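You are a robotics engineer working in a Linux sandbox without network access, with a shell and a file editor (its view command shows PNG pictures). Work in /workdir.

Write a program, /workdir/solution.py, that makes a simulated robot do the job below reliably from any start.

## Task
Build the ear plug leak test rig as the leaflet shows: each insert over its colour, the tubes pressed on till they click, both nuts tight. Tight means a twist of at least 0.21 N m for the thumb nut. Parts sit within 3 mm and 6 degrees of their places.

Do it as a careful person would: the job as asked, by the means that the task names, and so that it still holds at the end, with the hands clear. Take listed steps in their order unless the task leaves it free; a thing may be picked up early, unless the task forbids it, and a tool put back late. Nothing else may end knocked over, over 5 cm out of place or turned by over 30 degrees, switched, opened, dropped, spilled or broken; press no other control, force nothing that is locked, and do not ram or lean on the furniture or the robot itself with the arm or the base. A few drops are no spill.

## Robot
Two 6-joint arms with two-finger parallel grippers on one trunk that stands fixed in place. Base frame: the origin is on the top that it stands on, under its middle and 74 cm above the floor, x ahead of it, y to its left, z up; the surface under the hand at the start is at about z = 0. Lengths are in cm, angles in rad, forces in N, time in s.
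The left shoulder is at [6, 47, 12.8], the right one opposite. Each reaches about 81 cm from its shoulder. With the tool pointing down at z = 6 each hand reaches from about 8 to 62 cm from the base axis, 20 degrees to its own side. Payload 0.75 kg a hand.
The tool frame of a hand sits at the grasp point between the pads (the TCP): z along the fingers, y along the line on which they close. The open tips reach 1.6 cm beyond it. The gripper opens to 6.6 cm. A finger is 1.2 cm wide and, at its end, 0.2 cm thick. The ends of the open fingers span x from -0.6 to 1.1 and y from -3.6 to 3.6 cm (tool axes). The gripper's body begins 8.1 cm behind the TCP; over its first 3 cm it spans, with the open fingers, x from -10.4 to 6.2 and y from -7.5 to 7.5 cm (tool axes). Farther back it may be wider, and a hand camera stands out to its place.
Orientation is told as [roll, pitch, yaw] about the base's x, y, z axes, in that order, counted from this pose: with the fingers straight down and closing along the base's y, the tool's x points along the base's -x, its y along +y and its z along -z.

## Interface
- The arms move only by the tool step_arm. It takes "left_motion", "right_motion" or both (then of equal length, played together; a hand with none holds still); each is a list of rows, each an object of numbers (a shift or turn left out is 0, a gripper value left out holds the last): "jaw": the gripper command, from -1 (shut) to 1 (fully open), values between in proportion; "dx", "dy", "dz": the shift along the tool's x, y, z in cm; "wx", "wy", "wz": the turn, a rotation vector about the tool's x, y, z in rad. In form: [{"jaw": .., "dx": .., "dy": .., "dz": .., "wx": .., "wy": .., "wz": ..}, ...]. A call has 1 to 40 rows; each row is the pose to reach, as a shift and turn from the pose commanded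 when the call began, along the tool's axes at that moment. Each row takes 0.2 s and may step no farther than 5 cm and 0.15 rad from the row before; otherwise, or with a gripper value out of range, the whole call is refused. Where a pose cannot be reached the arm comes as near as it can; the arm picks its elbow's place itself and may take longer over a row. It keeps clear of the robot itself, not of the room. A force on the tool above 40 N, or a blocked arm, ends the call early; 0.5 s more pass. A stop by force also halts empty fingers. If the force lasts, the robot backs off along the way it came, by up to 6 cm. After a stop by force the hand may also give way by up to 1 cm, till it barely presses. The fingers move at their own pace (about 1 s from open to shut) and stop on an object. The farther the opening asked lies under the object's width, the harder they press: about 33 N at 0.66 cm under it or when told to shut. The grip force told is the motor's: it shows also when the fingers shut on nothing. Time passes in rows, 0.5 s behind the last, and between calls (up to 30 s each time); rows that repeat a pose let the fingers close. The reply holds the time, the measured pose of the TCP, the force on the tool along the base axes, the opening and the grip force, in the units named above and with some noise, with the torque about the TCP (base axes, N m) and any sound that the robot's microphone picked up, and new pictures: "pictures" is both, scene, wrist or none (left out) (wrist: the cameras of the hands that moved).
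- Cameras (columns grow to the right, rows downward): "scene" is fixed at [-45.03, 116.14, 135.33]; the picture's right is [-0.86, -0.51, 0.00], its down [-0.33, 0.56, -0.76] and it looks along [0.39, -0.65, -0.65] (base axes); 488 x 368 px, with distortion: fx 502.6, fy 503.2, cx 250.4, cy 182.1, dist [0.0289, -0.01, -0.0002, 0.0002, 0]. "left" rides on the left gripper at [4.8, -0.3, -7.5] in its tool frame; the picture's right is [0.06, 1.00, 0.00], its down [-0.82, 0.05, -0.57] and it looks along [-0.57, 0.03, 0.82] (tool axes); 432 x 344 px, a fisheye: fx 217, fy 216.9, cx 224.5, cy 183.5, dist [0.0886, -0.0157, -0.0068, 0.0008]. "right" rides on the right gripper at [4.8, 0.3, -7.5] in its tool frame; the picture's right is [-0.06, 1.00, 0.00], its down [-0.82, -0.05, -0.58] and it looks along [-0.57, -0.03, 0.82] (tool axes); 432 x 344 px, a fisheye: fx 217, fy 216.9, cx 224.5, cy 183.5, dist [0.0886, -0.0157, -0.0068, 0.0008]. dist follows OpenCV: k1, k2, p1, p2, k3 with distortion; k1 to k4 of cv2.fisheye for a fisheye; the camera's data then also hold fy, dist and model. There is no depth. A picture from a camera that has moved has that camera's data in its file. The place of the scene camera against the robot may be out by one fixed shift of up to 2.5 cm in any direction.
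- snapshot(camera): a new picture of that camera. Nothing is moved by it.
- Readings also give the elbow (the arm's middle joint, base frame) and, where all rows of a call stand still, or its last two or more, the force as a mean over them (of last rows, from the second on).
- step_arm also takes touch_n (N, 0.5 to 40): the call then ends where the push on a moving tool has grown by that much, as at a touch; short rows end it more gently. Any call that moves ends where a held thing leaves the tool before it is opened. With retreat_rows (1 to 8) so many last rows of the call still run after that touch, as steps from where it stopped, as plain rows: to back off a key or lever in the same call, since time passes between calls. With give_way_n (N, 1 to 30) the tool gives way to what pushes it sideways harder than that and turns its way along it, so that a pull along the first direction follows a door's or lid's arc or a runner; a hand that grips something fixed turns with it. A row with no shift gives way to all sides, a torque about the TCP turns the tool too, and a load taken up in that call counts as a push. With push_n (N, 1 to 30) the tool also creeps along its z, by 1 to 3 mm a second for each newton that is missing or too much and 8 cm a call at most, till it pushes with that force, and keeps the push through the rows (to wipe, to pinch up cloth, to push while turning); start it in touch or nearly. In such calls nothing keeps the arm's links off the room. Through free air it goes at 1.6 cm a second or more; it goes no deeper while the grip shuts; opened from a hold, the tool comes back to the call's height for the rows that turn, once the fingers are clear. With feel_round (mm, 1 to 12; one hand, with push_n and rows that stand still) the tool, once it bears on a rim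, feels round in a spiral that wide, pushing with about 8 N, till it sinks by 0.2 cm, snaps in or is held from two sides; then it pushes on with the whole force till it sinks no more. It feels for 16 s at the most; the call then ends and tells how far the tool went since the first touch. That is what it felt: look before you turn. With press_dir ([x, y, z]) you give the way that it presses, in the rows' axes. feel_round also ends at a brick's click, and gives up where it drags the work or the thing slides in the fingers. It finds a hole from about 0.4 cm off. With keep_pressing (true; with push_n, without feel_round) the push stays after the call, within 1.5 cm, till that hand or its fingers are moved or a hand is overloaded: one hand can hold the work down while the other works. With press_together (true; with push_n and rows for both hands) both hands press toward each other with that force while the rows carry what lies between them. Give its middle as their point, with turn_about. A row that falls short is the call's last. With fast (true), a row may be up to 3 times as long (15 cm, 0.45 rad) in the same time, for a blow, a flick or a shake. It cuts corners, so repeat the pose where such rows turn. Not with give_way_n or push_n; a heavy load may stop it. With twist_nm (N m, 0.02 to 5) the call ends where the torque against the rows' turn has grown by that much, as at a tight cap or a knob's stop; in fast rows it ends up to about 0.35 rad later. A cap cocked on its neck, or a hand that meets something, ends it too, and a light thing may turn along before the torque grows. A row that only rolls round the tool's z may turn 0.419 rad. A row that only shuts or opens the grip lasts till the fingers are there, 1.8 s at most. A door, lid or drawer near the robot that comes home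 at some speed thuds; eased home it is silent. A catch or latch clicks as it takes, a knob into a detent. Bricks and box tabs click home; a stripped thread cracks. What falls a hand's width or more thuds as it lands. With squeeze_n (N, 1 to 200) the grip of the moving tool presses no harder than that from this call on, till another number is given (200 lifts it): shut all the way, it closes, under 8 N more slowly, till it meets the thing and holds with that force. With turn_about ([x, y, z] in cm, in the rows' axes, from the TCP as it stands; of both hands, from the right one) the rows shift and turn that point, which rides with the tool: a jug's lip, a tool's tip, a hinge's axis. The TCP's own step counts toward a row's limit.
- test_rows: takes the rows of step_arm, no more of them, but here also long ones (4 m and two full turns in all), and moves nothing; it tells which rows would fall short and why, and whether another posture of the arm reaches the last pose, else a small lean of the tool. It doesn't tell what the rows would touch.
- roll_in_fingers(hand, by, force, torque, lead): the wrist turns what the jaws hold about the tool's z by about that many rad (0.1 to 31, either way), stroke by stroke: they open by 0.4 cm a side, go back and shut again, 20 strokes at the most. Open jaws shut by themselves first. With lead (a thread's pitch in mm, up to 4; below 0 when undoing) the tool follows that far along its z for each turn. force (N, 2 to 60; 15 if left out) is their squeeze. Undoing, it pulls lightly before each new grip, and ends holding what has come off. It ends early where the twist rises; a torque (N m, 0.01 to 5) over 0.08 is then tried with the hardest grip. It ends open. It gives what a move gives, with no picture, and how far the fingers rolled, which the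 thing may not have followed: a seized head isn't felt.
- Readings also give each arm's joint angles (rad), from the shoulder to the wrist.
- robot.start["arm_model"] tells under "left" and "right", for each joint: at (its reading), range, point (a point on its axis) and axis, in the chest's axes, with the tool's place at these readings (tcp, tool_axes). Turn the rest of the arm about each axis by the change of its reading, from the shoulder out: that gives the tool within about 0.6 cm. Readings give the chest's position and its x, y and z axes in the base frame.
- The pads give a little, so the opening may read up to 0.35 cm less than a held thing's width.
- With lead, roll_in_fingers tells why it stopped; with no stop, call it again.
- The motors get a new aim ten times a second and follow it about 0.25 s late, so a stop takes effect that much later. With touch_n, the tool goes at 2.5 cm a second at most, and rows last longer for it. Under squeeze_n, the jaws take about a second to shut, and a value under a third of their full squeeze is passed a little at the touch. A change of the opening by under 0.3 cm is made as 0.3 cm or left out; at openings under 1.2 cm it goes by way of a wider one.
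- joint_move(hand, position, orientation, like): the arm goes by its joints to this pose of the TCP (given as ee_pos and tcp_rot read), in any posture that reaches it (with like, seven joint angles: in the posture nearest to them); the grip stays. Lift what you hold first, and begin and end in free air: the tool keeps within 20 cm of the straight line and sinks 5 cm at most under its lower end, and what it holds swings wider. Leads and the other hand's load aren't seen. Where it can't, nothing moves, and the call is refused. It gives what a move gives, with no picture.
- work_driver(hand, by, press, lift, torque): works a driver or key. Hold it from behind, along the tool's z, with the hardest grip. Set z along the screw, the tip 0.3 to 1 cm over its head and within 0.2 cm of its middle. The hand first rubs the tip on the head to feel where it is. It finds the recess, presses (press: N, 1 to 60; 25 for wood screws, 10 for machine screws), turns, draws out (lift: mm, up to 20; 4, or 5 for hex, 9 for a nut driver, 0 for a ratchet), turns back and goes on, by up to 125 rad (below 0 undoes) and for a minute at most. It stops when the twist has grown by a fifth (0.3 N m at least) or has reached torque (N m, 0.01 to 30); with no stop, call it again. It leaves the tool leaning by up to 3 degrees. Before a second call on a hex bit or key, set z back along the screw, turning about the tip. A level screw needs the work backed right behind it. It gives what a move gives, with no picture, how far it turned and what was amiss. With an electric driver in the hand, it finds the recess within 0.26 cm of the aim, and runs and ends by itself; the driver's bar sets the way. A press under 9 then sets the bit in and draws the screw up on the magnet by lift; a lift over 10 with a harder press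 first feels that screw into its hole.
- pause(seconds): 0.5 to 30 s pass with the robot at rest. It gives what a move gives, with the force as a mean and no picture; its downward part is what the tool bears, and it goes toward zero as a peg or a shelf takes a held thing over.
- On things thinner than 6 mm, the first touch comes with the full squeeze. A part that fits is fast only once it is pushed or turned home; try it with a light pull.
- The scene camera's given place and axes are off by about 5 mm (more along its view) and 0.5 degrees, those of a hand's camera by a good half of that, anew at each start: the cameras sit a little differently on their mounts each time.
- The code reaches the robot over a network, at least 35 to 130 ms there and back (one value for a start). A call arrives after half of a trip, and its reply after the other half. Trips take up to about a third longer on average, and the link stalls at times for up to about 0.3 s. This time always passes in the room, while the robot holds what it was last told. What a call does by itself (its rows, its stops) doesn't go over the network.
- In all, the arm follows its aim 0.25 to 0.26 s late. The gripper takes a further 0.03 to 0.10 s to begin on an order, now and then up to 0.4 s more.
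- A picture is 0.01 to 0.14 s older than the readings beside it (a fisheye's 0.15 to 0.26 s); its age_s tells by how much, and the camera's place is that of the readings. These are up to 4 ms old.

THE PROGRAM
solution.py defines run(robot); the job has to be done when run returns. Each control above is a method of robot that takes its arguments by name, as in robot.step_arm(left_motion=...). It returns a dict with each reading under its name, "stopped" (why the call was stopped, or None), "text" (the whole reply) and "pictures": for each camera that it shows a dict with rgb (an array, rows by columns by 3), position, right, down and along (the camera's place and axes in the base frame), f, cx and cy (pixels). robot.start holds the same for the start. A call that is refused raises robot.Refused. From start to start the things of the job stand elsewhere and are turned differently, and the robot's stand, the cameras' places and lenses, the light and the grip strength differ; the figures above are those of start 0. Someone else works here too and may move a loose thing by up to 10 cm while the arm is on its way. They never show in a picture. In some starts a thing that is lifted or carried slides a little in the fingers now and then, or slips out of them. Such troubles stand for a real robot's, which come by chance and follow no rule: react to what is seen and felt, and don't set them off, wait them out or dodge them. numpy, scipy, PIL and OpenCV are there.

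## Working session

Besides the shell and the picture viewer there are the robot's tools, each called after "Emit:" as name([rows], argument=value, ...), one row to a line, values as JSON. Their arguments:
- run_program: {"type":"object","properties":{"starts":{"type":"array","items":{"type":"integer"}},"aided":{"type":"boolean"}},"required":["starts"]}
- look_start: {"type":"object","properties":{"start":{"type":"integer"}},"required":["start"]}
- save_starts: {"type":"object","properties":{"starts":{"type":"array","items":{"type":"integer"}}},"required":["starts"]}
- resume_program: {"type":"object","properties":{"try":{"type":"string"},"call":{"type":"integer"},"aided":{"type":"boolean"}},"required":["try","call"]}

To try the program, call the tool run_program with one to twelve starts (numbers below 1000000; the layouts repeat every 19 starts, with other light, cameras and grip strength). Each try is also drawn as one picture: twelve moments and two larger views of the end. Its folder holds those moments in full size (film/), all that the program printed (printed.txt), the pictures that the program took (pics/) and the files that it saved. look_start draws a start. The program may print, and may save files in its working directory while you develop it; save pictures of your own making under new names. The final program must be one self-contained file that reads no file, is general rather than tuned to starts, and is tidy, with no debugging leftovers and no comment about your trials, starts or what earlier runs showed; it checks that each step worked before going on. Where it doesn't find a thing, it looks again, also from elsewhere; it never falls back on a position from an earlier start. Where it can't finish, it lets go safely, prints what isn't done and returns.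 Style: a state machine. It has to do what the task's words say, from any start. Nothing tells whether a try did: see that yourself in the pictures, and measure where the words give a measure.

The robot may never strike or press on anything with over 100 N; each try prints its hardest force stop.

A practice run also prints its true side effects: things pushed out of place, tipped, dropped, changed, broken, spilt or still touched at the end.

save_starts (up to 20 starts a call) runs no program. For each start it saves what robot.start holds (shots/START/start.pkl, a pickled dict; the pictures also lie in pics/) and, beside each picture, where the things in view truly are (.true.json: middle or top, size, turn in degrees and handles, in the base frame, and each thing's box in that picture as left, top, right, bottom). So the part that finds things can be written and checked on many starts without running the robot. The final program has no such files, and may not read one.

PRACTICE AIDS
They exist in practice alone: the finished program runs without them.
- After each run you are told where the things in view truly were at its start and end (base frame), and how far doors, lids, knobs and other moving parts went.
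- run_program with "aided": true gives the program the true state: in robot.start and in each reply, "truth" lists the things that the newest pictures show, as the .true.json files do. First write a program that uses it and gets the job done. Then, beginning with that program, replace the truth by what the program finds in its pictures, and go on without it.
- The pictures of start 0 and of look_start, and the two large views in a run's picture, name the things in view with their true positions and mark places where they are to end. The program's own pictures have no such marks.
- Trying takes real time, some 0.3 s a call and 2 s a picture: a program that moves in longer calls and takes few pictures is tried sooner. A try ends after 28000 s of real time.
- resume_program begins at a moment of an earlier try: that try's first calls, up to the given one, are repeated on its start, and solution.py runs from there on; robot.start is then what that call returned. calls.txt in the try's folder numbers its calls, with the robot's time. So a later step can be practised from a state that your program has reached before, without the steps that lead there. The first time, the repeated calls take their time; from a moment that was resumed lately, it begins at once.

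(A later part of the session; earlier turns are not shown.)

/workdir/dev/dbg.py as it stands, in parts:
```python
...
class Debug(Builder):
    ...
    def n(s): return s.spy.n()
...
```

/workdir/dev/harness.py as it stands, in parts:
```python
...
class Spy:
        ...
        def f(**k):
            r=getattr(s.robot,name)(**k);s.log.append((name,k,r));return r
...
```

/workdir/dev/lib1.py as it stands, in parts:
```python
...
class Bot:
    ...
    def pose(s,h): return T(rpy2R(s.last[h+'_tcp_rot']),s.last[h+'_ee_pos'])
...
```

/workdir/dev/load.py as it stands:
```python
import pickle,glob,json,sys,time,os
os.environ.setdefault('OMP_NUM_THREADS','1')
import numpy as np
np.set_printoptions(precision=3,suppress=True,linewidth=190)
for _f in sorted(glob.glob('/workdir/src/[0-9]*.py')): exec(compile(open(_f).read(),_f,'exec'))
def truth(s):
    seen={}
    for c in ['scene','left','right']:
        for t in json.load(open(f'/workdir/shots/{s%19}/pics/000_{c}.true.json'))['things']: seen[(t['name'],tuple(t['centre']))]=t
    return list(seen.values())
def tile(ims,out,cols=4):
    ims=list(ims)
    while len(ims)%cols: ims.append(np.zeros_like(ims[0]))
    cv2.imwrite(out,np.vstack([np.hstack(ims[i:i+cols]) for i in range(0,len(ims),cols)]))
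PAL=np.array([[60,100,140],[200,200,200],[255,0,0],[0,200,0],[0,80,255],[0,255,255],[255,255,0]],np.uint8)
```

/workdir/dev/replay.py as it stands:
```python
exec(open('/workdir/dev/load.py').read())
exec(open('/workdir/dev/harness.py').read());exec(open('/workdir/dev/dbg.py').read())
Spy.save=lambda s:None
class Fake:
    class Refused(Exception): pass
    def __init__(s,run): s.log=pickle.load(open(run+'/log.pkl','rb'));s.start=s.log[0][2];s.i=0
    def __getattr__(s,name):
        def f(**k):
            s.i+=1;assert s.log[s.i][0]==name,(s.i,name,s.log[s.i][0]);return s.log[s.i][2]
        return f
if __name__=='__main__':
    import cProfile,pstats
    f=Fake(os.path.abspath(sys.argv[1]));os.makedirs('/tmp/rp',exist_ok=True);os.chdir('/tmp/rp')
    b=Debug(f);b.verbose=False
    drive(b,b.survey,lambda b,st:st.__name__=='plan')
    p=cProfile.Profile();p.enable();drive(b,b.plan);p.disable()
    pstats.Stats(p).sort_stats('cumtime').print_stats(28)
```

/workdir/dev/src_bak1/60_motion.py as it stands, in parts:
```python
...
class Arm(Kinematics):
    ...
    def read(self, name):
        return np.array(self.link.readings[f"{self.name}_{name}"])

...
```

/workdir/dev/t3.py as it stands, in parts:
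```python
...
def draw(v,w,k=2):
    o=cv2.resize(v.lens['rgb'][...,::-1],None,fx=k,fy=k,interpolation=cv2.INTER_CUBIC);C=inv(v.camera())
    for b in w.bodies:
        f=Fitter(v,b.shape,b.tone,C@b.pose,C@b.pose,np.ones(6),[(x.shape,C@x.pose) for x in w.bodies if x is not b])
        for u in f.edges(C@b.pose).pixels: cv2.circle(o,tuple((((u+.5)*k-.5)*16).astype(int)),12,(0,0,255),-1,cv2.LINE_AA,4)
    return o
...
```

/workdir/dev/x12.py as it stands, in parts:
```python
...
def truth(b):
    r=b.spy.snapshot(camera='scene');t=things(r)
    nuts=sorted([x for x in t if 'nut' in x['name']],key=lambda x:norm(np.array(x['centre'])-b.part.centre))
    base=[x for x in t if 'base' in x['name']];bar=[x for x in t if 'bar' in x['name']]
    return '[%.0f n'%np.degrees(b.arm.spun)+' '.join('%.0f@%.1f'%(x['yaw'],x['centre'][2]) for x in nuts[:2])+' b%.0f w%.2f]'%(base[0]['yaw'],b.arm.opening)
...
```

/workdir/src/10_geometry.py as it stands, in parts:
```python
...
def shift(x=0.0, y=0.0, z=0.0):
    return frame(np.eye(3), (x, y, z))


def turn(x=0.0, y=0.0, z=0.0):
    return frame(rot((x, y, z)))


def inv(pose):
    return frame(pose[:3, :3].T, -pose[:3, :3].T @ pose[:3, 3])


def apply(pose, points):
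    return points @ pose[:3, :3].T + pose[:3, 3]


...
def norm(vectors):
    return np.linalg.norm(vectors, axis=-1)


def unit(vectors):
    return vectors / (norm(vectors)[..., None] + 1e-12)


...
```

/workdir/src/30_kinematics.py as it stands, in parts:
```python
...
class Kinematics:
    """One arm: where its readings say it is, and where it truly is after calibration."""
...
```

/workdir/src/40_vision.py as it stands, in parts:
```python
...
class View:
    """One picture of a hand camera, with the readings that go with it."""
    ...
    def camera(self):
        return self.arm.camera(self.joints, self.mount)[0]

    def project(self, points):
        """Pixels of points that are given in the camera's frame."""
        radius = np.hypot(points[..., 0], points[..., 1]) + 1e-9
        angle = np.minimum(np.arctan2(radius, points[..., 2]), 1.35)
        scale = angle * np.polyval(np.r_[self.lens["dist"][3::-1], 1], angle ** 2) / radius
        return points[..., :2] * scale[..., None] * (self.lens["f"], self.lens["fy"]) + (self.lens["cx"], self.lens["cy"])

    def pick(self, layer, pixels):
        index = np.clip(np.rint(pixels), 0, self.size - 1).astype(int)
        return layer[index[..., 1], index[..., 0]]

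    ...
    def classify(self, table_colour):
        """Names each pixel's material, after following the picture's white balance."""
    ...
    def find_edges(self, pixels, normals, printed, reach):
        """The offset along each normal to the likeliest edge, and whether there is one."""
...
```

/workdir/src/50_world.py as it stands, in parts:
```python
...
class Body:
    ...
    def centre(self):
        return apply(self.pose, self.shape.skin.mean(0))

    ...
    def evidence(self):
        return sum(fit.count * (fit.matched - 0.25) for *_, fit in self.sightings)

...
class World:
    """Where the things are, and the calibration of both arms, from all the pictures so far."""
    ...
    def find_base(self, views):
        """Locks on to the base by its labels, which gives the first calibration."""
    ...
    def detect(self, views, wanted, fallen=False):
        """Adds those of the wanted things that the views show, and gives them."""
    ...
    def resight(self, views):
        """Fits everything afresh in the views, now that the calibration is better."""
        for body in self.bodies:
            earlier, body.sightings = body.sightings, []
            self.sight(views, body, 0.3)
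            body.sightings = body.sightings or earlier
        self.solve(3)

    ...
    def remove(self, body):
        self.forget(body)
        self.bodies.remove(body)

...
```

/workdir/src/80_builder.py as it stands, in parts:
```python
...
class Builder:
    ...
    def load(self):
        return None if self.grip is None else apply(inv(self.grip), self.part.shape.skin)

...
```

```bash
cd /workdir; cat > dev/q16.py <<'E'
exec(open('/workdir/dev/t3.py').read().split("if __name__=='__main__':")[0])
def survey(d):
    log=pickle.load(open(d+'/log.pkl','rb'))[:60];arms={h:Kinematics(h) for h in('left','right')}
    V=[View(arms[h],r) for n,k,r in log[1:] for h in arms if h in r.get('pictures',{})][:16]
    tc=np.median(np.vstack([v.colour[:140][v.clear[:140]][::7] for v in V]),0)
    for v in V: v.classify(tc)
    w=World(list(arms.values()));w.find_base(V);w.resight(V)
    return w,V,arms
if __name__=='__main__':
    w,V,arms=survey(sys.argv[1])
    _r=World.recognise
    def rec(s,views,g):
        c=g.centre.copy();r=_r(s,views,g)
        print(g.kind,c.round(1),'OK' if r else '--',len(g.sightings),'%.0f'%g.evidence(),[(f.count,round(f.matched,2),round(f.coloured,2),int(f.whole)) for *_,f in g.sightings][:5] if g.kind=='tube' else '')
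        return r
    World.recognise=rec
    w.detect(V,w.unfound)
    print([(t['name'],t['centre'],t['yaw']) for t in truth(int(sys.argv[1].split('start')[1])) if 'tube' in t['name']])
    tile([draw(v,w,1.0) for v in V],'dev/m.png',4)
E
python dev/q16.py runs/071_start101
```

```text
leaflet [55.6 -9.2 13.1] OK 13 646 
deck [34.4 29.6  0.5] OK 7 932 
bar [ 36.4 -40.8   0.6] OK 6 666 
tray [ 11.2 -10.    1.3] OK 7 427 
tube [ 63.6 -56.4   1.6] OK 1 24 [(78, np.float64(0.55), np.float64(0.95), 1)]
tube [ 28.4 -32.    1.6] OK 9 568 [(111, np.float64(0.88), np.float64(0.97), 1), (154, np.float64(0.78), np.float64(0.97), 1), (141, np.float64(0.73), np.float64(0.97), 1), (160, np.float64(0.81), np.float64(0.97), 1), (156, np.float64(0.63), np.float64(0.97), 1)]
tube [44.8 -9.6  1.6] OK 7 368 [(138, np.float64(0.75), np.float64(0.97), 1), (132, np.float64(0.76), np.float64(0.97), 1), (127, np.float64(0.68), np.float64(0.97), 1), (143, np.float64(0.59), np.float64(0.97), 1), (116, np.float64(0.57), np.float64(0.97), 1)]
insert [34.4  9.2  2.3] OK 13 560 
insert [ 19.6 -30.8   2.3] OK 6 239 
insert [34.8 17.2  2.3] OK 9 364 
nut [42.8 16.8  0.7] OK 8 281 
nut [22.4 14.   0.7] OK 8 288 
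[('water tube', [28.0, -31.8, 1.5], -38.0), ('water tube', [44.2, -9.3, 1.5], 145.0), ('water tube', [45.1, 6.5, 1.5], -96.0)]
```

View /workdir/dev/m.png

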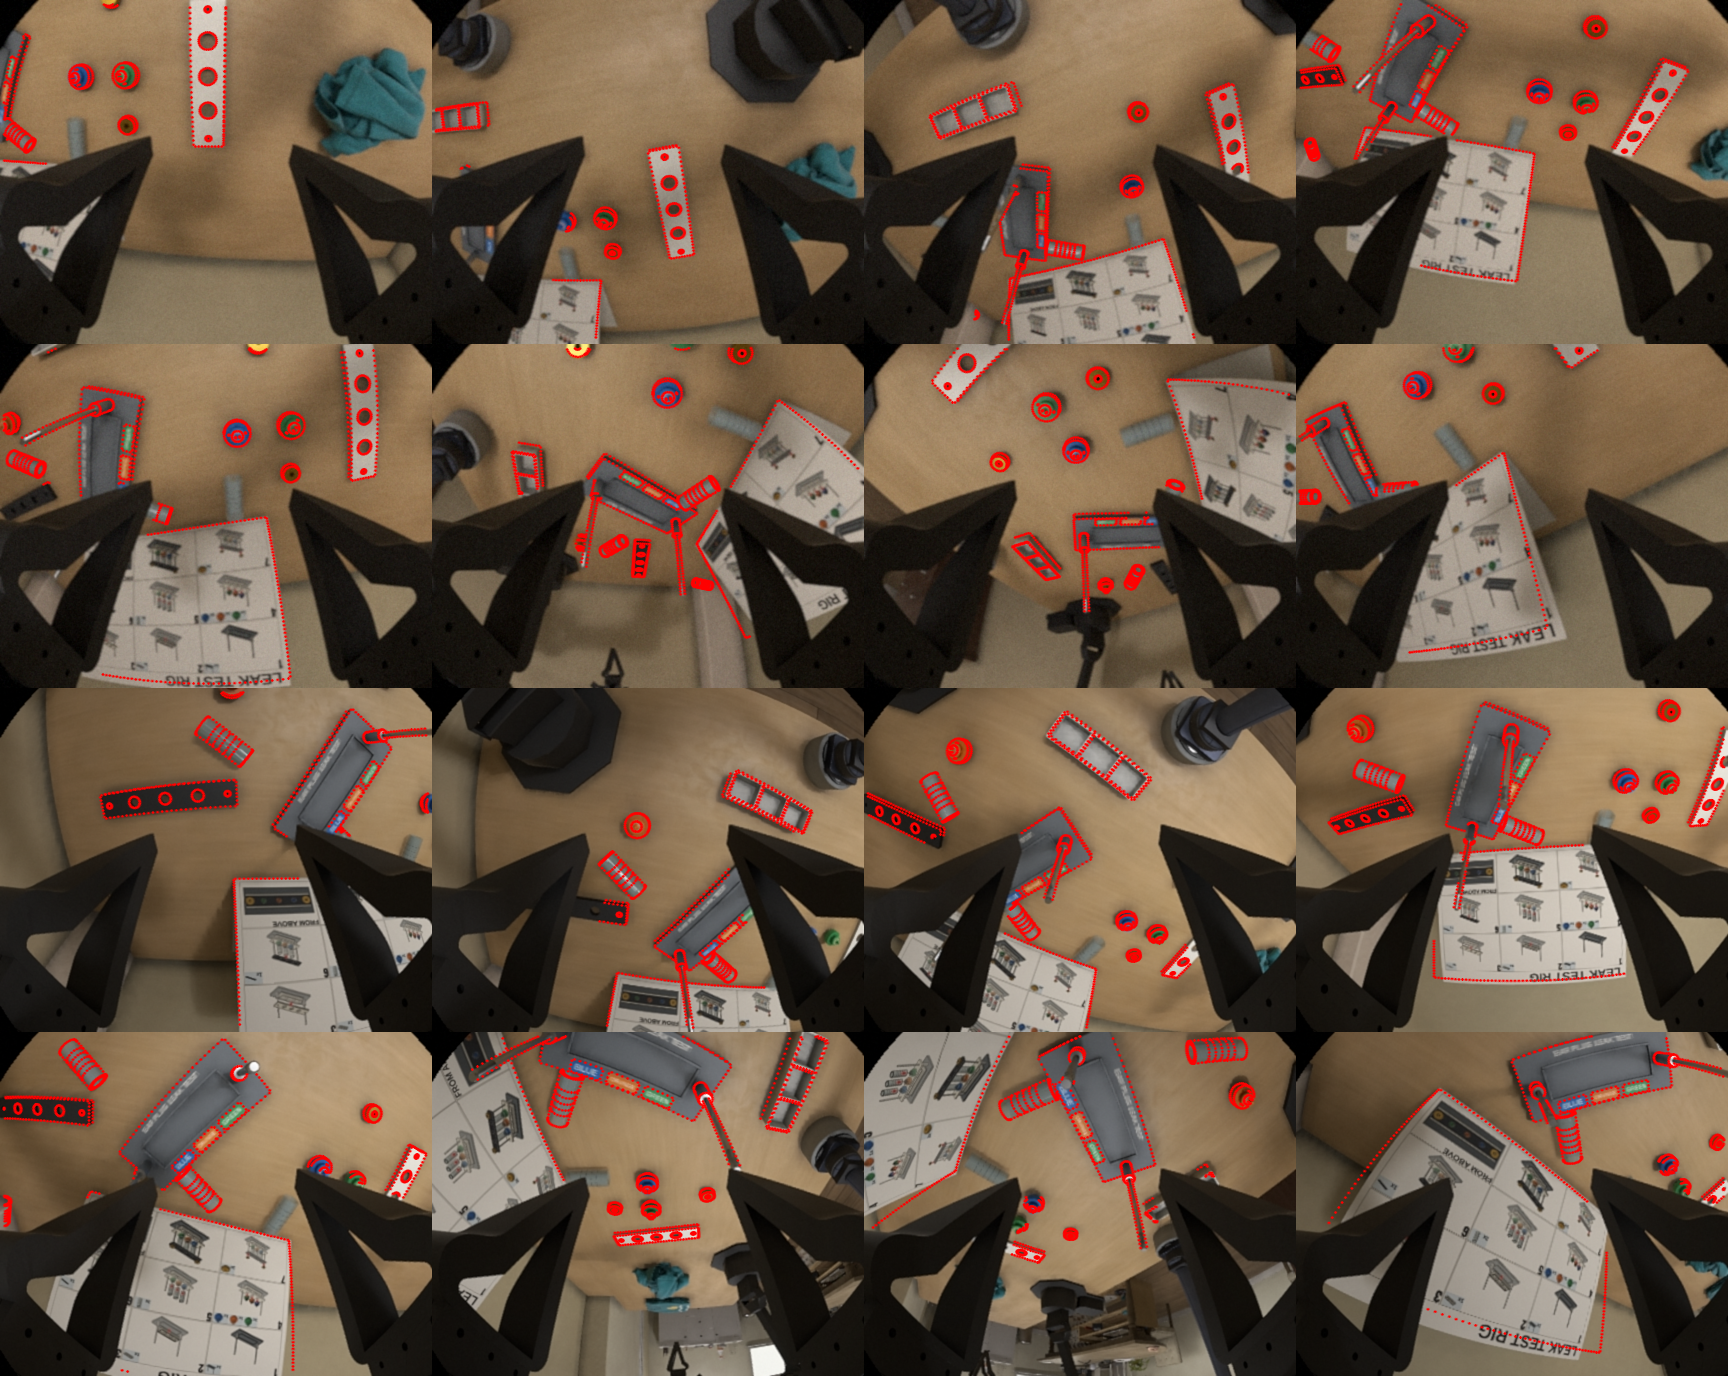

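```bash
cd /workdir; cat src/20_shapes.py; cat src/70_planning.py
```

```text
# ------------------------------------------------------------------------------------ shapes

class Shape:
    """Boxes and upright rods that fill a thing, and the edges that a camera sees of it."""

    def __init__(self):
        self.boxes, self.rods = [], []
        self.points, self.tangents = np.zeros((0, 3)), np.zeros((0, 3))
        self.printed = np.zeros(0, bool)  # a thin dark line, not the border between two faces
        self.fine = np.zeros(0, bool)     # a detail that shows only from close by
        self.skin = np.zeros((0, 3))

    def edge(self, points, tangents, printed=False, fine=False):
        self.points = np.vstack([self.points, points])
        self.fine = np.r_[self.fine, np.full(len(points), fine)]
        self.printed = np.r_[self.printed, np.full(len(points), printed)]
        self.tangents = np.vstack([self.tangents, np.broadcast_to(tangents, points.shape)])
        return self

    def rectangle(self, x, y, half_x, half_y, z):
        for side in (-1, 1):
            along, across = spread(0.3 - half_x, half_x - 0.3, 0.8), spread(0.3 - half_y, half_y - 0.3, 0.6)
            self.edge(np.outer(along, [1, 0, 0]) + [x, y + side * half_y, z], [1, 0, 0])
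            self.edge(np.outer(across, [0, 1, 0]) + [x + side * half_x, y, z], [0, 1, 0])
        return self

    def circle(self, x, radius, z, printed=False, fine=False):
        spokes = ring(1, int(10 + (7 if printed else 14) * radius))
        return self.edge(radius * spokes + [x, 0, z], np.cross([0, 0, 1], spokes), printed, fine)

    def box(self, half_x, half_y, top):
        low, high = np.array([-half_x, -half_y, 0]), np.array([half_x, half_y, top])
        self.boxes.append((low, high))
        self.skin = np.vstack([self.skin, box_skin(low, high, 1.0)])
        return self.rectangle(0, 0, half_x, half_y, 0).rectangle(0, 0, half_x, half_y, top)

    def rod(self, x, radius, bottom, top, rims=(0, 1)):
        self.rods.append((x, radius, bottom, top))
        self.skin = np.vstack([self.skin] + [ring(radius, 12) + [x, 0, z] for z in spread(bottom, top, 1.0)])
        for end in rims:
            self.circle(x, radius, (bottom, top)[end])
        return self

    def topped_with(self, plate, z):
        """A copy with a plate lying on it at this height."""
        both, lift = copy.deepcopy(self), (0, 0, z)
        both.boxes += [(low + lift, high + lift) for low, high in plate.boxes]
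        both.skin = np.vstack([self.skin, plate.skin + lift])
        return both.edge(plate.points + lift, plate.tangents)

    def outline(self, eye):
        """Edge points and their directions, with the flanks of the rods as seen from the eye."""
        kept = ~self.fine | (norm(eye) < 20)
        points = [self.points[kept]]
        for x, radius, bottom, top in self.rods:
            bearing = np.arctan2(eye[1], eye[0] - x)
            opening = np.arccos(radius / max(np.hypot(eye[0] - x, eye[1]), radius))
            heights = np.outer(spread(bottom + 0.2, top - 0.2, 0.6), [0, 0, 1])
            for angle in (bearing - opening, bearing + opening):
                points.append(heights + [x + radius * np.cos(angle), radius * np.sin(angle), 0])
        points = np.vstack(points)
        flanks = len(points) - kept.sum()
        tangents = np.vstack([self.tangents[kept], np.tile([0, 0, 1], (flanks, 1))])
        return points, tangents, np.pad(self.printed[kept], (0, flanks))

    def ends(self, points):
        """Which of the points lie at the one end of a long thing, and which at the other."""
        size = np.ptp(self.skin, axis=0)
        way = ((points - self.skin.min(0)) / size)[:, size.argmax()]
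        return [way < 0.2, way > 0.8] if size.max() > 6 else [way < np.inf]

    def hides(self, eye, points, grow=-0.04):
        """Which of the points the thing covers, seen from the eye."""
        rays = points - eye
        rays = np.where(abs(rays) < 1e-9, 1e-9, rays)
        hidden = np.zeros(len(points), bool)
        for low, high in self.boxes:
            a, b = (low - grow - eye) / rays, (high + grow - eye) / rays
            hidden |= np.maximum(np.minimum(a, b).max(1), 0) < np.minimum(np.maximum(a, b).min(1), 1)
        for x, radius, bottom, top in self.rods:
            origin, square = eye[:2] - [x, 0], (rays[:, :2] ** 2).sum(1)
            middle = -rays[:, :2] @ origin / square
            half = np.sqrt(np.maximum(middle ** 2 - (origin @ origin - (radius + grow) ** 2) / square, 0))
            a, b = (bottom - grow - eye[2]) / rays[:, 2], (top + grow - eye[2]) / rays[:, 2]
            enter, leave = np.maximum(middle - half, np.minimum(a, b)), np.minimum(middle + half, np.maximum(a, b))
            hidden |= np.maximum(enter, 0) < np.minimum(leave, 1)
        return hidden

    def distance(self, points):
        """Signed distance of each point from the thing."""
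        excess = [abs(points - (low + high) / 2) - (high - low) / 2 for low, high in self.boxes]
        excess += [np.c_[np.hypot(points[:, 0] - x, points[:, 1]) - radius,
                         abs(points[:, 2] - (bottom + top) / 2) - (top - bottom) / 2]
                   for x, radius, bottom, top in self.rods]
        return np.min([norm(np.maximum(e, 0)) + np.minimum(e.max(1), 0) for e in excess], axis=0)


POSTS = (-9.8, 9.8)
POST_TOP, THREAD_END = 19.0, 16.6
NUT_START, NUT_END, LEAD = 17.75, 17.0, 0.125 / (2 * np.pi)  # where the thread takes the nut, the bar's top, cm per rad
LABELS = {"blue": -5.2, "orange": 0.0, "green": 5.2}
LABEL_Y, BASE_TOP = -3.94, 1.6


def make_shapes():
    """Each part's frame lies in the middle of its underside, with x along its long side."""
    base = Shape().box(11.76, 4.94, 1.54)
    tray = Shape().box(7.8, 2.17, 2.6).rectangle(0, 0, 7.56, 1.93, 2.6)
    deck = Shape().box(11.2, 2.5, 1.0)
    bar = Shape().box(11.2, 2.0, 1.2)
    for x in LABELS.values():
        base.rectangle(x, LABEL_Y, 2.17, 0.88, BASE_TOP)
        deck.circle(x, 1.26, 1.0)
        bar.circle(x, 0.92, 1.2)
    for x in POSTS:
        base.rod(x, 0.88, BASE_TOP, 5.6).rod(x, 0.39, 5.6, POST_TOP, rims=())
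        deck.circle(x, 0.42, 1.0)
        bar.circle(x, 0.41, 1.2)
    tray.boxes[0][1][2] = 2.45  # its dividers end below the rim
    for x in (-2.71, -2.43, 2.43, 2.71):
        tray.edge(np.outer(spread(-1.6, 1.6, 0.6), [0, 1, 0]) + [x, 0, 2.45], [0, 1, 0])
    insert = Shape().rod(0, 1.11, 0, 1.0, rims=(0,)).rod(0, 1.905, 1.0, 2.2).rod(0, 1.215, 2.2, 3.21, rims=())
    insert.circle(0, 0.78, 3.39).rod(0, 0.28, 3.39, 4.4, rims=())
    for z in (2.64, 2.82, 3.21):
        insert.circle(0, 1.22, z, fine=True)
    tube = Shape().rod(0, 1.59, 0, 8.0).circle(0, 1.25, 0).circle(0, 1.25, 8.0)
    for z in range(2, 7):
        tube.circle(0, 1.57, z, printed=True)
    nut = Shape().rod(0, 0.88, 0, 0.45, rims=(0,)).rod(0, 1.41, 0.45, 1.5, rims=(1,)).rod(0, 1.47, 0.42, 1.2, rims=(0,))
    nut.circle(0, 0.44, 0).circle(0, 0.44, 1.5)
    leaflet = Shape().rectangle(0, 14.1, 21.0, 14.1, 0)
    leaflet.boxes.append((np.array([-21.0, 0, -6.0]), np.array([21.0, 28.2, 0])))
    leaflet.skin = box_skin((-19, 2, -0.1), (19, 26, 0), 3.0)
    return {"base": base, "tray": tray, "deck": deck, "insert": insert, "tube": tube, "bar": bar, "nut": nut,
            "leaflet": leaflet}


SHAPES = make_shapes()
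WIDTH = {"tray": 4.4, "deck": 5.0, "bar": 4.0, "insert": 3.8, "tube": 3.2, "nut": 2.9}  # between the fingers

FINGERTIP = np.array([0.15, 0.0, 1.7])  # the middle of the fingers' ends, in the tool's frame
# Cross sections of a finger along the tool's z: z, x from, x to, y from, y to (y from the pad).
FINGER = np.array([[1.7, -0.4, 0.7, 0.0, 0.22], [0.0, -0.95, 1.1, 0.12, 0.87], [-2.0, -1.5, 1.62, 0.25, 1.52],
                   [-4.0, -2.15, 2.1, 0.4, 2.2], [-5.3, -2.55, 2.9, 0.45, 2.65], [-6.4, -2.1, 2.1, 0.5, 2.6],
                   [-8.1, -1.9, 2.0, 0.5, 2.65]])
# The rest of the hand: rail, motor, bracket and its box, camera, wrist.
HAND_BOXES = [((-3.6, -7.5, -10.6), (2.7, 7.5, -8.1)), ((-4.0, -3.2, -13.6), (2.0, 3.2, -10.6)),
              ((-7.0, -2.0, -13.5), (-4.0, 2.0, -10.8)), ((-11.2, -2.7, -13.5), (-7.0, 2.7, -9.3)),
              ((2.7, -1.0, -9.2), (6.2, 1.0, -6.9)), ((-3.6, -3.6, -22.0), (3.6, 3.6, -13.6))]
HAND_SKIN = np.vstack([box_skin(low, high, 1.3) for low, high in HAND_BOXES])
HAND_MIDDLES, HAND_HALVES = np.mean(HAND_BOXES, axis=1), np.ptp(HAND_BOXES, axis=1) / 2
POST_CORES = np.array([(x, 0, z) for x in POSTS for z in np.arange(POST_TOP - 0.2, 8, -0.7)])


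def finger_sections():
    """Points round each cross section of one finger, from the tip back."""
    sections = []
    for z in spread(FINGER[-1, 0], FINGER[0, 0], 0.7)[::-1]:
        x0, x1, y0, y1 = (np.interp(-z, -FINGER[:, 0], FINGER[:, k]) for k in range(1, 5))
        sections.append([(x, y, z) for x in np.linspace(x0, x1, 5) for y in (y0, y1)])
    return np.array(sections)


FINGER_SECTIONS = finger_sections()


def fingers(opening):
    """The sections of both fingers in the tool's frame."""
    one = FINGER_SECTIONS + [0, opening / 2, 0]
    return np.array([one, one * [1, -1, 1]])


# ---------------------------------------------------------------------------------- planning

FREE_AIR = 1.5  # the clearance that fast moves keep
LIFT = 5.5      # how high a part is lifted off the table
UNSEEN = 3.5    # the height of what may lie on the table unnoticed
SHOVE = 6.0     # how far a part is pushed that no grip reaches
POKER = 0.4     # the opening of the fingers for that


def grip_at(x, z, tilt, back=0.0):
    """The tool in a part's frame, closing along its y, with a point back from the fingertips at (x, z)."""
    return shift(x=x, z=z) @ turn(y=tilt) @ DOWN @ shift(*(0, 0, back) - FINGERTIP)


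def make_grips():
    """The ways to hold each part, with a cost for each."""
    grips = {}
    for kind, tips in (("tray", 1.0), ("deck", 0.15), ("bar", 0.15)):
        grips[kind] = [(abs(tilt) + 0.25 * abs(x), grip_at(x, tips + 0.55 * abs(np.sin(tilt)), tilt))
                       for tilt in np.radians([-40, -30, -20, -14, -7, 0, 10, 20, 30]) for x in (-1.5, -0.75, 0, 0.75, 1.5)]
    grips["insert"] = [(1.5 * abs(tilt), grip_at(0, 1.9 + 0.3 * abs(tilt), tilt, 0.55))
                       for tilt in np.radians([-40, -25, -12, 0, 12, 25, 40])]
    grips["insert"] += [(2.0, grip_at(0, 1.6, tilt, 0.7)) for tilt in np.radians([-100, -80, -60, 60, 80, 100])]
    grips["tube"] = [(cost, grip_at(0, height, np.radians(tilt), 1.25)) for cost, tilt, height in
                     ((0.5, -58, 5), (0.4, -45, 5.5), (0.3, -33, 6), (2.5, 33, 6), (1.3, 45, 5.5), (0.9, 58, 5))]
    grips["tube"] += [(1 + 0.1 * abs(height - 4), grip_at(0, height, tilt, 1.15))
                      for tilt in np.radians([-90, -79, -68, 68, 79, 90]) for height in (1.8, 4.0, 6.2)]
    grips["nut"] = [(0.0, shift(z=0.4 + FINGERTIP[2]) @ DOWN)]
    grips["nut"] += [(1 + abs(tilt), grip_at(0, min(0.75 + 0.4 * abs(tilt), 1.05), tilt, 0.55))
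                     for tilt in np.radians([-80, -45, -34, -17, 17, 34, 45, 80])]
    grips["nut"] += [(cost + 1, shift(z=1.5) @ turn(y=np.pi) @ grip) for cost, grip in grips["nut"]]  # hub up
    return grips


def from_above(tool):
    return tool[2, 2] < -0.45


def open_for(kind):
    return min(WIDTH[kind] + 1.6, FULL_OPENING)


GRIPS = make_grips()
ON_NUT = GRIPS["nut"][:1]
ON_RIM = [(6 * abs(tilt), grip_at(-0.45 * np.sign(tilt), 8.0 + 0.55 * abs(np.sin(tilt)), tilt))
          for tilt in np.radians([0, -8, 8, -16, 16, -24, 24])]
ROUND = [turn(z=angle) for angle in np.arange(24) * np.pi / 12]
SYMMETRIES = {"tray": ROUND[::12], "deck": ROUND[::12], "bar": ROUND[::12], "insert": ROUND, "nut": ROUND,
              "tube": ROUND + [shift(z=8.0) @ turn(y=np.pi) @ spin for spin in ROUND]}
# What belongs to the robot and stands on the table: the trunk and the feet of the arms.
FIXTURES = [(Shape().rod(0, 4.9, 0, 8.0).rod(-1.5, 4.5, 8.0, 60.0), np.eye(4))]
FIXTURES += [(Shape().rod(0, 11.0, 0, 6.0).rod(0, 7.0, 6.0, 17.0), shift(6.0, y)) for y in (-47.0, 47.0)]


@dataclass
class Station:
    """A place where the tool takes or leaves a part, and the upright way to it from free air."""
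    arm: Arm
    grip: np.ndarray      # the tool in the part's frame
    symmetry: np.ndarray  # the turn of the part's frame that the grip is counted in
    height: float
    top: np.ndarray       # the joints at the top of the way
    cost: float

    def tool(self, pose):
        return pose @ self.symmetry @ self.grip


class Space:
    """The distance to the nearest obstacle on a grid, and ways for the arms through it."""

    LOW, HIGH, STEP, CAP = np.array([-24.0, -62.0, -1.0]), np.array([68.0, 62.0, 62.0]), 0.5, 7.0

    def __init__(self, bodies):
        self.posts = [apply(body.pose, POST_CORES) for body in bodies if body.kind == "base"]  # too thin for the grid
        self.field = np.full(np.rint((self.HIGH - self.LOW) / self.STEP).astype(int), self.CAP, np.float32)
        for shape, pose in FIXTURES + [(body.shape, body.pose) for body in bodies]:
            extent = apply(pose, shape.skin)
            first = np.maximum((extent.min(0) - self.CAP - 2 - self.LOW) / self.STEP, 0).astype(int)
            last = np.minimum((extent.max(0) + self.CAP + 2 - self.LOW) / self.STEP, self.field.shape).astype(int)
            window = tuple(slice(a, max(a, b)) for a, b in zip(first, last))
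            cells = np.moveaxis(np.mgrid[window], 0, -1)
            gaps = shape.distance(apply(inv(pose), self.LOW + self.STEP * cells.reshape(-1, 3)))
            self.field[window] = np.minimum(self.field[window], gaps.reshape(cells.shape[:3]))

    def gap(self, points):
        index = np.moveaxis((points - self.LOW) / self.STEP, -1, 0)
        return np.minimum(map_coordinates(self.field, index, order=1, mode="nearest"),
                          np.minimum(self.HIGH[0] - points[..., 0], self.HIGH[1] - abs(points[..., 1])))

    def clearance(self, arm, joints, opening, load=None, over_table=True):
        """The least gap round the hand, the forearm, the elbow and a load (points in the tool's frame)."""
        links = arm.true_links(joints)
        hand, tips = apply(links[-1], HAND_SKIN), apply(links[-1], fingers(opening).reshape(-1, 3))
        forearm = np.linspace(links[2, :3, 3], links[3, :3, 3], 8)
        low = np.vstack([hand, tips] + ([] if load is None else [apply(links[-1], load)]))
        table = low[:, 2].min() - UNSEEN if over_table else hand[:, 2].min()
        wall = self.HIGH[1] - abs(apply(links[1], UPPER_ARM * (0, 0, 1))[1]) - 8.0
        posts = [norm(np.maximum(abs(apply(inv(links[-1]), cores)[:, None] - HAND_MIDDLES) - HAND_HALVES, 0)).min() - 0.45
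                 for cores in self.posts]
        return min(self.gap(low).min(), np.minimum(self.gap(forearm), forearm[:, 2]).min() - 3.2, table, wall, *posts)

    def way_out(self, points):
        """A small level shift that frees a part from what it lies against."""
        shifts = np.vstack([np.zeros(3), ring(0.7, 12), ring(1.4, 12)])
        gaps = self.gap(points + shifts[:, None]).min(1)
        return shifts[np.argmax(np.minimum(gaps, 1.2) - 0.2 * norm(shifts))]

    def way_up(self, arm, tool, opening, load=None, rise=LIFT, least=0.3):
        """The upright way from the tool's pose into free air, rise high at least: (height, joints, cost), or None."""
        tightest, strain = self.CAP, 0
        for height in np.r_[0, np.arange(1.0, rise, 1.5), np.arange(rise, 24, 1.5)]:
            joints = arm.joints_for(shift(z=height) @ tool)
            if joints is None:
                return None
            tightest = min(tightest, self.clearance(arm, joints, opening, over_table=False))
            if tightest < least:
                return None
            strain = max(strain, 0.75 - joints[2], 0.5 - joints[4], (abs(joints[[3, 5]]) - (1.3, 2.5)).max())
            if height >= rise and self.clearance(arm, joints, opening, load) >= FREE_AIR:
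                cost = 1.0 / min(tightest, 2.5) + 2 * strain + 0.02 * height + 0.1 * abs(joints[5]) + 0.1 * abs(joints[3])
                return height, joints, cost
        return None

    def station(self, arm, kind, pose, grip, symmetry, rise, least=0.3):
        """The station for this grip on a part at the pose, or None."""
        tool, opening = pose @ symmetry @ grip, open_for(kind)
        level = abs(tool[2, 1]) < (0.5 if SHAPES[kind].boxes else 0.135)
        if not (level and from_above(tool)) or apply(tool, fingers(opening))[..., 2].min() < -0.2:
            return None
        way = self.way_up(arm, tool, opening, apply(inv(symmetry @ grip), SHAPES[kind].skin), rise, least)
        return way and Station(arm, grip, symmetry, *way)

    def best_station(self, arm, kind, pose, grip, rise):
        stations = (self.station(arm, kind, pose, grip, symmetry, rise) for symmetry in SYMMETRIES[kind])
        return min(filter(None, stations), key=lambda station: station.cost, default=None)

    def stations(self, arms, kind, pose, rise, grips):
        """The best station for each arm and grip that has one."""
        found = {}
        for arm, (cost, grip) in itertools.product(arms, grips):
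            station = self.best_station(arm, kind, pose, grip, rise)
            if station:
                station.cost += cost / 2
                found[arm, id(grip)] = station
        return found

    def reaches(self, arms, part):
        """Whether some grip takes the part with room to spare."""
        return any(self.station(arm, part.kind, part.pose, grip, symmetry, LIFT, least=0.6)
                   for _, grip in GRIPS[part.kind] for arm in arms for symmetry in SYMMETRIES[part.kind])

    @staticmethod
    def direct(picks, drops):
        """The cheapest pair of stations with the same arm and grip: (cost, pick, drop)."""
        pairs = [(pick.cost + drops[key].cost, pick, drops[key]) for key, pick in picks.items() if key in drops]
        return min(pairs, key=lambda pair: pair[0], default=(np.inf, None, None))

    def free_spots(self, kind, rests, arms):
        """Poses on the table that are handy for these arms, the roomiest first."""
        spots = []
        for x, y, rest in itertools.product(range(8, 46, 2), range(-30, 31, 2), rests):
            pose = shift(x, y) @ rest
            room = self.gap(apply(pose, SHAPES[kind].skin[::3])).min()
            strain = sum(max(norm(arm.shoulder[:2] - (x, y)) - 42, 0) for arm in arms)
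            if room > 1.2:
                spots.append((12 / min(room, 6) + 0.2 * strain + 0.02 * abs(x - 20), pose))
        return [pose for _, pose in sorted(spots, key=lambda spot: spot[0])[:150]]

    def leg(self, kind, stations, pose):
        """The cheapest of the stations together with one of the same grip at the pose: (cost, that station, this one)."""
        return min(((station.cost + other.cost, station, other) for station in stations[:4]
                    if (other := self.best_station(station.arm, kind, pose, station.grip, LIFT))),
                   key=lambda option: option[0], default=None)

    def relay(self, kind, picks, drops):
        """A spot on the table for the part, as nearly upright as it can be turned, and if possible one from which
        it can go on to the rig: (pick, drop at the spot, its pose there)."""
        def usable(stations, arm):
            return sorted((station for station in stations.values() if station.arm is arm and
                           any(from_above(rests[0] @ symmetry @ station.grip) for symmetry in SYMMETRIES[kind])),
                          key=lambda station: station.cost)

        for rests in resting_poses(kind):
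            options = []
            for giver, taker in itertools.product(*[dict.fromkeys(arm for arm, _ in ends) for ends in (picks, drops or picks)]):
                givers, takers, served = usable(picks, giver), usable(drops, taker), 0
                for pose in self.free_spots(kind, rests, [giver, taker]) if givers else []:
                    if served < 6 and (first := self.leg(kind, givers, pose)):
                        second = self.leg(kind, takers, pose)
                        options.append((first[0] + (second[0] if second else 100), first[1], first[2], pose))
                        served += second is not None or not takers
            if options:
                return min(options, key=lambda option: option[0])[1:]
        raise Setback("there is no spot to set the part down")

    def shove(self, arms, part, with_part):
        """How to push a part into the open, or over if it stands on edge: (arm, joints above the start, start, shift)."""
        skin, ways = apply(part.pose, part.shape.skin), []
        middle = np.r_[part.centre[:2], 0.6 * skin[:, 2].max()]
        for way in ring(1.0, 16):
            room = self.gap(skin + np.outer(np.arange(SHOVE), way)[:, None]).min(1)
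            behind = ((middle - skin[abs(np.cross(skin - middle, way)[:, 2]) < 1.2]) @ way).max()
            if room.min() > min(room[0], 0.5) - 0.15:
                strain = min(norm(arm.shoulder - middle - SHOVE * way) for arm in arms)
                ways.append((0.3 * behind + 0.1 * strain - min(room[-1], 4), way, middle - behind * way))
        for _, way, touch in sorted(ways, key=lambda option: option[0]):
            options = []
            for arm, yaw, pitch, gap in itertools.product(arms, np.arange(12) * np.pi / 6, (-0.5, 0, 0.5), (1.3, 2.8)):
                start = pointing_down(touch - gap * way, yaw, pitch) @ shift(*-FINGERTIP)
                if (down := with_part.way_up(arm, start, POKER)) and all(
                        self.way_up(arm, shift(*way * far) @ start, POKER) for far in (2, 4, SHOVE + gap - 1)):
                    options.append((down[2], arm, down[1], start, way * (SHOVE + gap - 1)))
            if options:
                return min(options, key=lambda option: option[0])[1:]
        raise Setback("the part lies out of reach")

    def headroom(self, arm, opening, load):
        """How far the hand has to rise to be in free air, as far as it can."""
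        tool, reached = arm.tool(arm.joints), 0.0
        for height in np.arange(0, 24.0):
            joints = arm.joints_for(shift(z=height) @ tool, margin=0)
            if joints is None:
                break
            reached = height
            if self.clearance(arm, joints, opening, load) >= FREE_AIR:
                break
        return reached

    def lookouts(self, arm, target, load, lowest):
        """Joints from which the camera has the target in sight, from different sides, the easiest first."""
        found, bearing = [], (0, -0.2, 1) if load is None else (0.7, -0.45, 1)  # clear of the fingers and the load
        for yaw in np.arange(12) * np.pi / 6:
            for rise, pitch in ((0, -0.25), (6, -0.25), (0, 0.15), (6, 0.15), (12, -0.1), (9, 0.4)):
                tool = pointing_down((0, 0, 0), yaw, pitch)
                camera = tool @ arm.mount()
                ray = camera[:3, :3] @ bearing
                eye = target - ray * (lowest + rise - target[2]) / -ray[2]
                joints = arm.joints_for(shift(*eye - camera[:3, 3]) @ tool, margin=0.15)
                if (joints is not None and self.gap(np.linspace(target, eye, 16)[4:]).min() > 0.5
                        and self.clearance(arm, joints, FULL_OPENING, load) > FREE_AIR + 1):
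                    found.append((0.1 * rise + abs(joints - arm.joints) @ (1, 1, 1, 0.5, 0.5, 0.3), joints))
                    break
        return sorted(found, key=lambda lookout: lookout[0])

    def passable(self, arm, start, goal, opening, load, margin):
        reach = abs(goal - start) @ (60, 60, 50, 25, 27, 13) + 1e-6
        share = 0.0
        while share < 1:
            spare = self.clearance(arm, start + share * (goal - start), opening, load) - margin
            if spare < 0:
                return False
            share += (1.5 * spare + 1.0) / reach
        return True

    def route(self, arm, start, goal, opening, load=None):
        """Joint waypoints from start to goal, by a road map whose legs are checked as they are needed."""
        ends = [min(FREE_AIR - 0.2, 0.8 * self.clearance(arm, joints, opening, load) - 0.1) for joints in (start, goal)]
        nodes, rng, checked = [start, goal], np.random.default_rng(0), {}
        for size in (2, 30, 90):
            for _ in range(40 * size):
                if len(nodes) >= size:
                    break
                share = rng.choice([0, 1, rng.random()])
                near = arm.tool(start + share * (goal - start) + rng.normal(size=6) * 0.004 * size * rng.random())
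                offset = rng.normal(size=3) * (0.2 * size * rng.random(), 0.2 * size * rng.random(), 0)
                joints = arm.joints_for(shift(*offset + (0, 0, rng.uniform(0, max(28 - near[2, 3], 3)))) @ near)
                if joints is not None and self.clearance(arm, joints, opening, load) > FREE_AIR + 0.5:
                    nodes.append(joints)
            scaled = np.array(nodes) * (45, 45, 35, 15, 15, 6)
            lengths = norm(scaled[:, None] - scaled) + 3.0
            while True:
                for leg, free in checked.items():
                    lengths[leg] = lengths[leg[::-1]] = lengths[leg] if free else np.inf
                before = dijkstra(lengths, indices=1, return_predecessors=True)[1]
                if before[0] < 0:
                    break
                way = [0]
                while way[-1] != 1:
                    way.append(before[way[-1]])
                for a, b in zip(way, way[1:]):
                    if (a, b) not in checked:
                        margin = min([FREE_AIR] + [ends[k] for k in (a, b) if k < 2])
                        checked[a, b] = self.passable(arm, nodes[a], nodes[b], opening, load, margin)
                    if not checked[a, b]:
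                        break
                else:
                    return [nodes[k] for k in way[1:]]
        raise Setback("there is no free way for the arm")
```

```bash
cd /workdir; cat dev/st.py; cat > dev/q17.py <<'E'
exec(open('/workdir/dev/q16.py').read().split("if __name__=='__main__':")[0])
from scipy.optimize import least_squares
def outline(p):
    x,y,yaw,tilt,z0,hw,h=p
    P=shift(x,y,z0)@turn(z=yaw)@turn(x=tilt)
    u=np.linspace(-.95,.95,40);v=np.linspace(.04,.96,30)
    pts=np.vstack([np.c_[u*hw,0*u,0*u],np.c_[u*hw,0*u+h,0*u],np.c_[0*v-hw,v*h,0*v],np.c_[0*v+hw,v*h,0*v]])
    tan=np.vstack([np.tile([1,0,0],(80,1)),np.tile([0,1,0],(60,1))])
    return apply(P,pts),apply(P,pts+0.01*tan)
for d in sys.argv[1:]:
    w,V,arms=survey(d)
    w.detect(V,[i for i in w.unfound if i[0]!='leaflet'])
    for b in list(w.bodies):
        if len(b.sightings)<2: w.bodies.remove(b)
    w.resight(V)
    e0=[a.errors.copy() for a in w.arms]
    w2=copy.copy(w);w2.bodies=list(w.bodies);w2.unfound=list(w.unfound);keep=[b.pose.copy() for b in w.bodies]
    L=w2.detect(V,[('leaflet','grey')])[0]
    for a,e in zip(w.arms,e0): a.errors=e
    p=np.r_[L.pose[:2,3],np.arctan2(L.pose[1,0],L.pose[0,0]),1.222,0,21,28.2];p0=p.copy()
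    C=[inv(v.camera()) for v in V]
    for reach in (16,12,8,6,4,3,3):
        obs=[]
        for v,c in zip(V,C):
            a,b=outline(p);la=apply(c,a);u=v.project(la);t=unit(v.project(apply(c,b))-u);n=t[:,::-1]*(-1,1)
            ok=(la[:,2]>1)&v.pick(v.clear,u)&(norm(la)<60)&(u>5).all(1)&(u<v.size-5).all(1)
            if ok.sum()<3: continue
            off,f=v.find_edges(u[ok],n[ok],np.zeros(ok.sum(),bool),reach);i=np.flatnonzero(ok)[f]
            obs.append((v,c,i,u[i]+off[f,None]*n[i],n[i]))
        def res(p):
            a,_=outline(p);return np.concatenate([((v.project(apply(c,a[i]))-q)*n).sum(1) for v,c,i,q,n in obs])
        r=least_squares(res,p,loss='cauchy',f_scale=max(reach/4,.7));p=r.x
    tr=[t for t in truth(int(d.split('start')[1])) if 'leaf' in t['name']][0]
    print(d[-8:],'foot',p[:2].round(2),'was',p0[:2].round(2),'yaw %.1f tilt %.1f z0 %.2f hw %.2f h %.2f'%(np.degrees(p[2]),np.degrees(p[3]),*p[4:]),'inl %.2f'%np.mean(abs(r.fun)<1),tr['centre'],tr['yaw'],tr.get('size'),flush=True)
E
python dev/q17.py runs/071_start10[0-7]
```

```text
exec(open('/workdir/dev/replay.py').read().split("if __name__")[0])
import types
_m=types.ModuleType('<run_path>');_m.__dict__.update(globals());sys.modules['<run_path>']=_m
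_logs={}
def state(run,n):
    return upgrade(pickle.load(open(f'/workdir/runs/{run}/state{n:03d}.pkl','rb'))[0])
def logof(run):
    if run not in _logs:
        L=pickle.load(open(f'/workdir/runs/{run}/log.pkl','rb'));first=min(int(f[-7:-4]) for f in glob.glob(f'/workdir/runs/{run}/state*.pkl'));_logs[run]={first+i:x for i,x in enumerate(L)}
    return _logs[run]
def viewof(b,run,n):
    r=logof(run)[n][2];arm=[a for a in b.arms if a.name in r['pictures']][0];v=View(arm,r);v.classify(b.table_colour);return v
def draw(v,items,box=None,k=3,gamma=0.7):
    o=cv2.resize((255*(v.lens['rgb'][...,::-1]/255.)**gamma).astype(np.uint8),None,fx=k,fy=k,interpolation=cv2.INTER_CUBIC)
    for s,p in items:
        f=Fitter(v,s,'grey',p,p,np.ones(6));_,_,pr,px,nm,_=f.edges(p)
        if not len(px): continue
        off,fd=v.find_edges(px,nm,pr,2)
        for u,a,b_ in zip(px,off,fd): cv2.circle(o,tuple((((u+.5)*k-.5)*16).astype(int)),22,(0,255,255) if b_ and abs(a)<1 else (255,0,255),-1,cv2.LINE_AA,4)
    return o if box is None else o[box[1]*k:box[3]*k,box[0]*k:box[2]*k]Traceback (most recent call last):
  File "/workdir/dev/q17.py", line 1, in <module>
    exec(open('/workdir/dev/q16.py').read().split("if __name__=='__main__':")[0])
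    ~~~~^^^^^^^^^^^^^^^^^^^^^^^^^^^^^^^^^^^^^^^^^^^^^^^^^^^^^^^^^^^^^^^^^^^^^^^^^
  File "<string>", line 1
    exec(open('/workdir/dev/t3.py').read().split("
                                                 ^
SyntaxError: unterminated string literal (detected at line 1)
```

```bash
cd /workdir; cat > dev/sv.py <<'E'
exec(open('/workdir/dev/t3.py').read().split("if __name__=='__main__':")[0])
def survey(d):
    log=pickle.load(open(d+'/log.pkl','rb'))[:60];arms={h:Kinematics(h) for h in('left','right')}
    V=[View(arms[h],r) for n,k,r in log[1:] for h in arms if h in r.get('pictures',{})][:16]
    tc=np.median(np.vstack([v.colour[:140][v.clear[:140]][::7] for v in V]),0)
    for v in V: v.classify(tc)
    w=World(list(arms.values()));w.find_base(V);w.resight(V)
    return w,V,arms
E
sed -i "1s|.*|exec(open('/workdir/dev/sv.py').read())|" dev/q17.py; python dev/q17.py runs/071_start10[0-7]
```

```text
Traceback (most recent call last):
  File "/workdir/dev/q17.py", line 33, in <module>
    tr=[t for t in truth(int(d.split('start')[1])) if 'leaf' in t['name']][0]
       ~~~~~~~~~~~~~~~~~~~~~~~~~~~~~~~~~~~~~~~~~~~~~~~~~~~~~~~~~~~~~~~~~~~^^^
IndexError: list index out of range
```

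```bash
cd /workdir; python - <<'E'
exec(open('/workdir/dev/load.py').read())
for s in range(19): print(s,[(t['name'],t['centre'],t['yaw'],t.get('size')) for t in truth(s) if not any(k in t['name'] for k in('tube','nut','insert','bar','plate','tray','base'))])
E
sed -i "s|tr=\[t for t in truth(int(d.split('start')\[1\])) if 'leaf' in t\['name'\]\]\[0\]|tr=([t for t in truth(int(d.split('start')[1])) if 'leaf' in t['name']]+[dict(centre=0,yaw=0)])[0]|" dev/q17.py;  python dev/q17.py runs/071_start10[0-7]
```

```text
start100 foot [45.9  -8.82] was [46.21 -8.88] yaw -90.6 tilt 60.0 z0 0.55 hw 21.06 h 27.64 inl 0.92 0 0 None
start101 foot [51.24 -9.18] was [51.61 -9.19] yaw -90.5 tilt 59.8 z0 0.58 hw 21.07 h 29.53 inl 0.94 [60.4, -9.0, 13.3] -90.0 [42.0, 19.3, 26.5]
start102 foot [44.75 -4.11] was [44.96 -4.16] yaw -95.0 tilt 60.1 z0 0.48 hw 21.08 h 27.65 inl 0.92 [54.1, -5.1, 13.3] -95.0 [42.0, 19.3, 26.5]
start103 foot [48.35 -3.85] was [48.67 -4.07] yaw -90.7 tilt 60.3 z0 0.51 hw 21.06 h 27.24 inl 0.92 0 0 None
start104 foot [44.27  0.82] was [44.5   0.83] yaw -90.5 tilt 60.1 z0 0.54 hw 21.05 h 27.18 inl 0.96 0 0 None
start105 foot [46.22 -4.48] was [46.46 -4.45] yaw -90.5 tilt 60.1 z0 0.54 hw 21.06 h 27.64 inl 0.90 [55.4, -4.0, 13.3] -90.0 [42.0, 19.3, 26.5]
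start106 foot [ 44.16 -10.12] was [ 44.43 -10.21] yaw -94.9 tilt 60.1 z0 0.53 hw 21.07 h 27.66 inl 0.92 [53.8, -11.1, 13.3] -95.0 [42.0, 19.3, 26.5]
start107 foot [45.88 -3.49] was [46.19 -3.45] yaw -89.5 tilt 60.1 z0 0.51 hw 21.05 h 27.60 inl 0.90 0 0 NoneTraceback (most recent call last):
  File "<stdin>", line 2, in <module>
KeyError: 'yaw'
```

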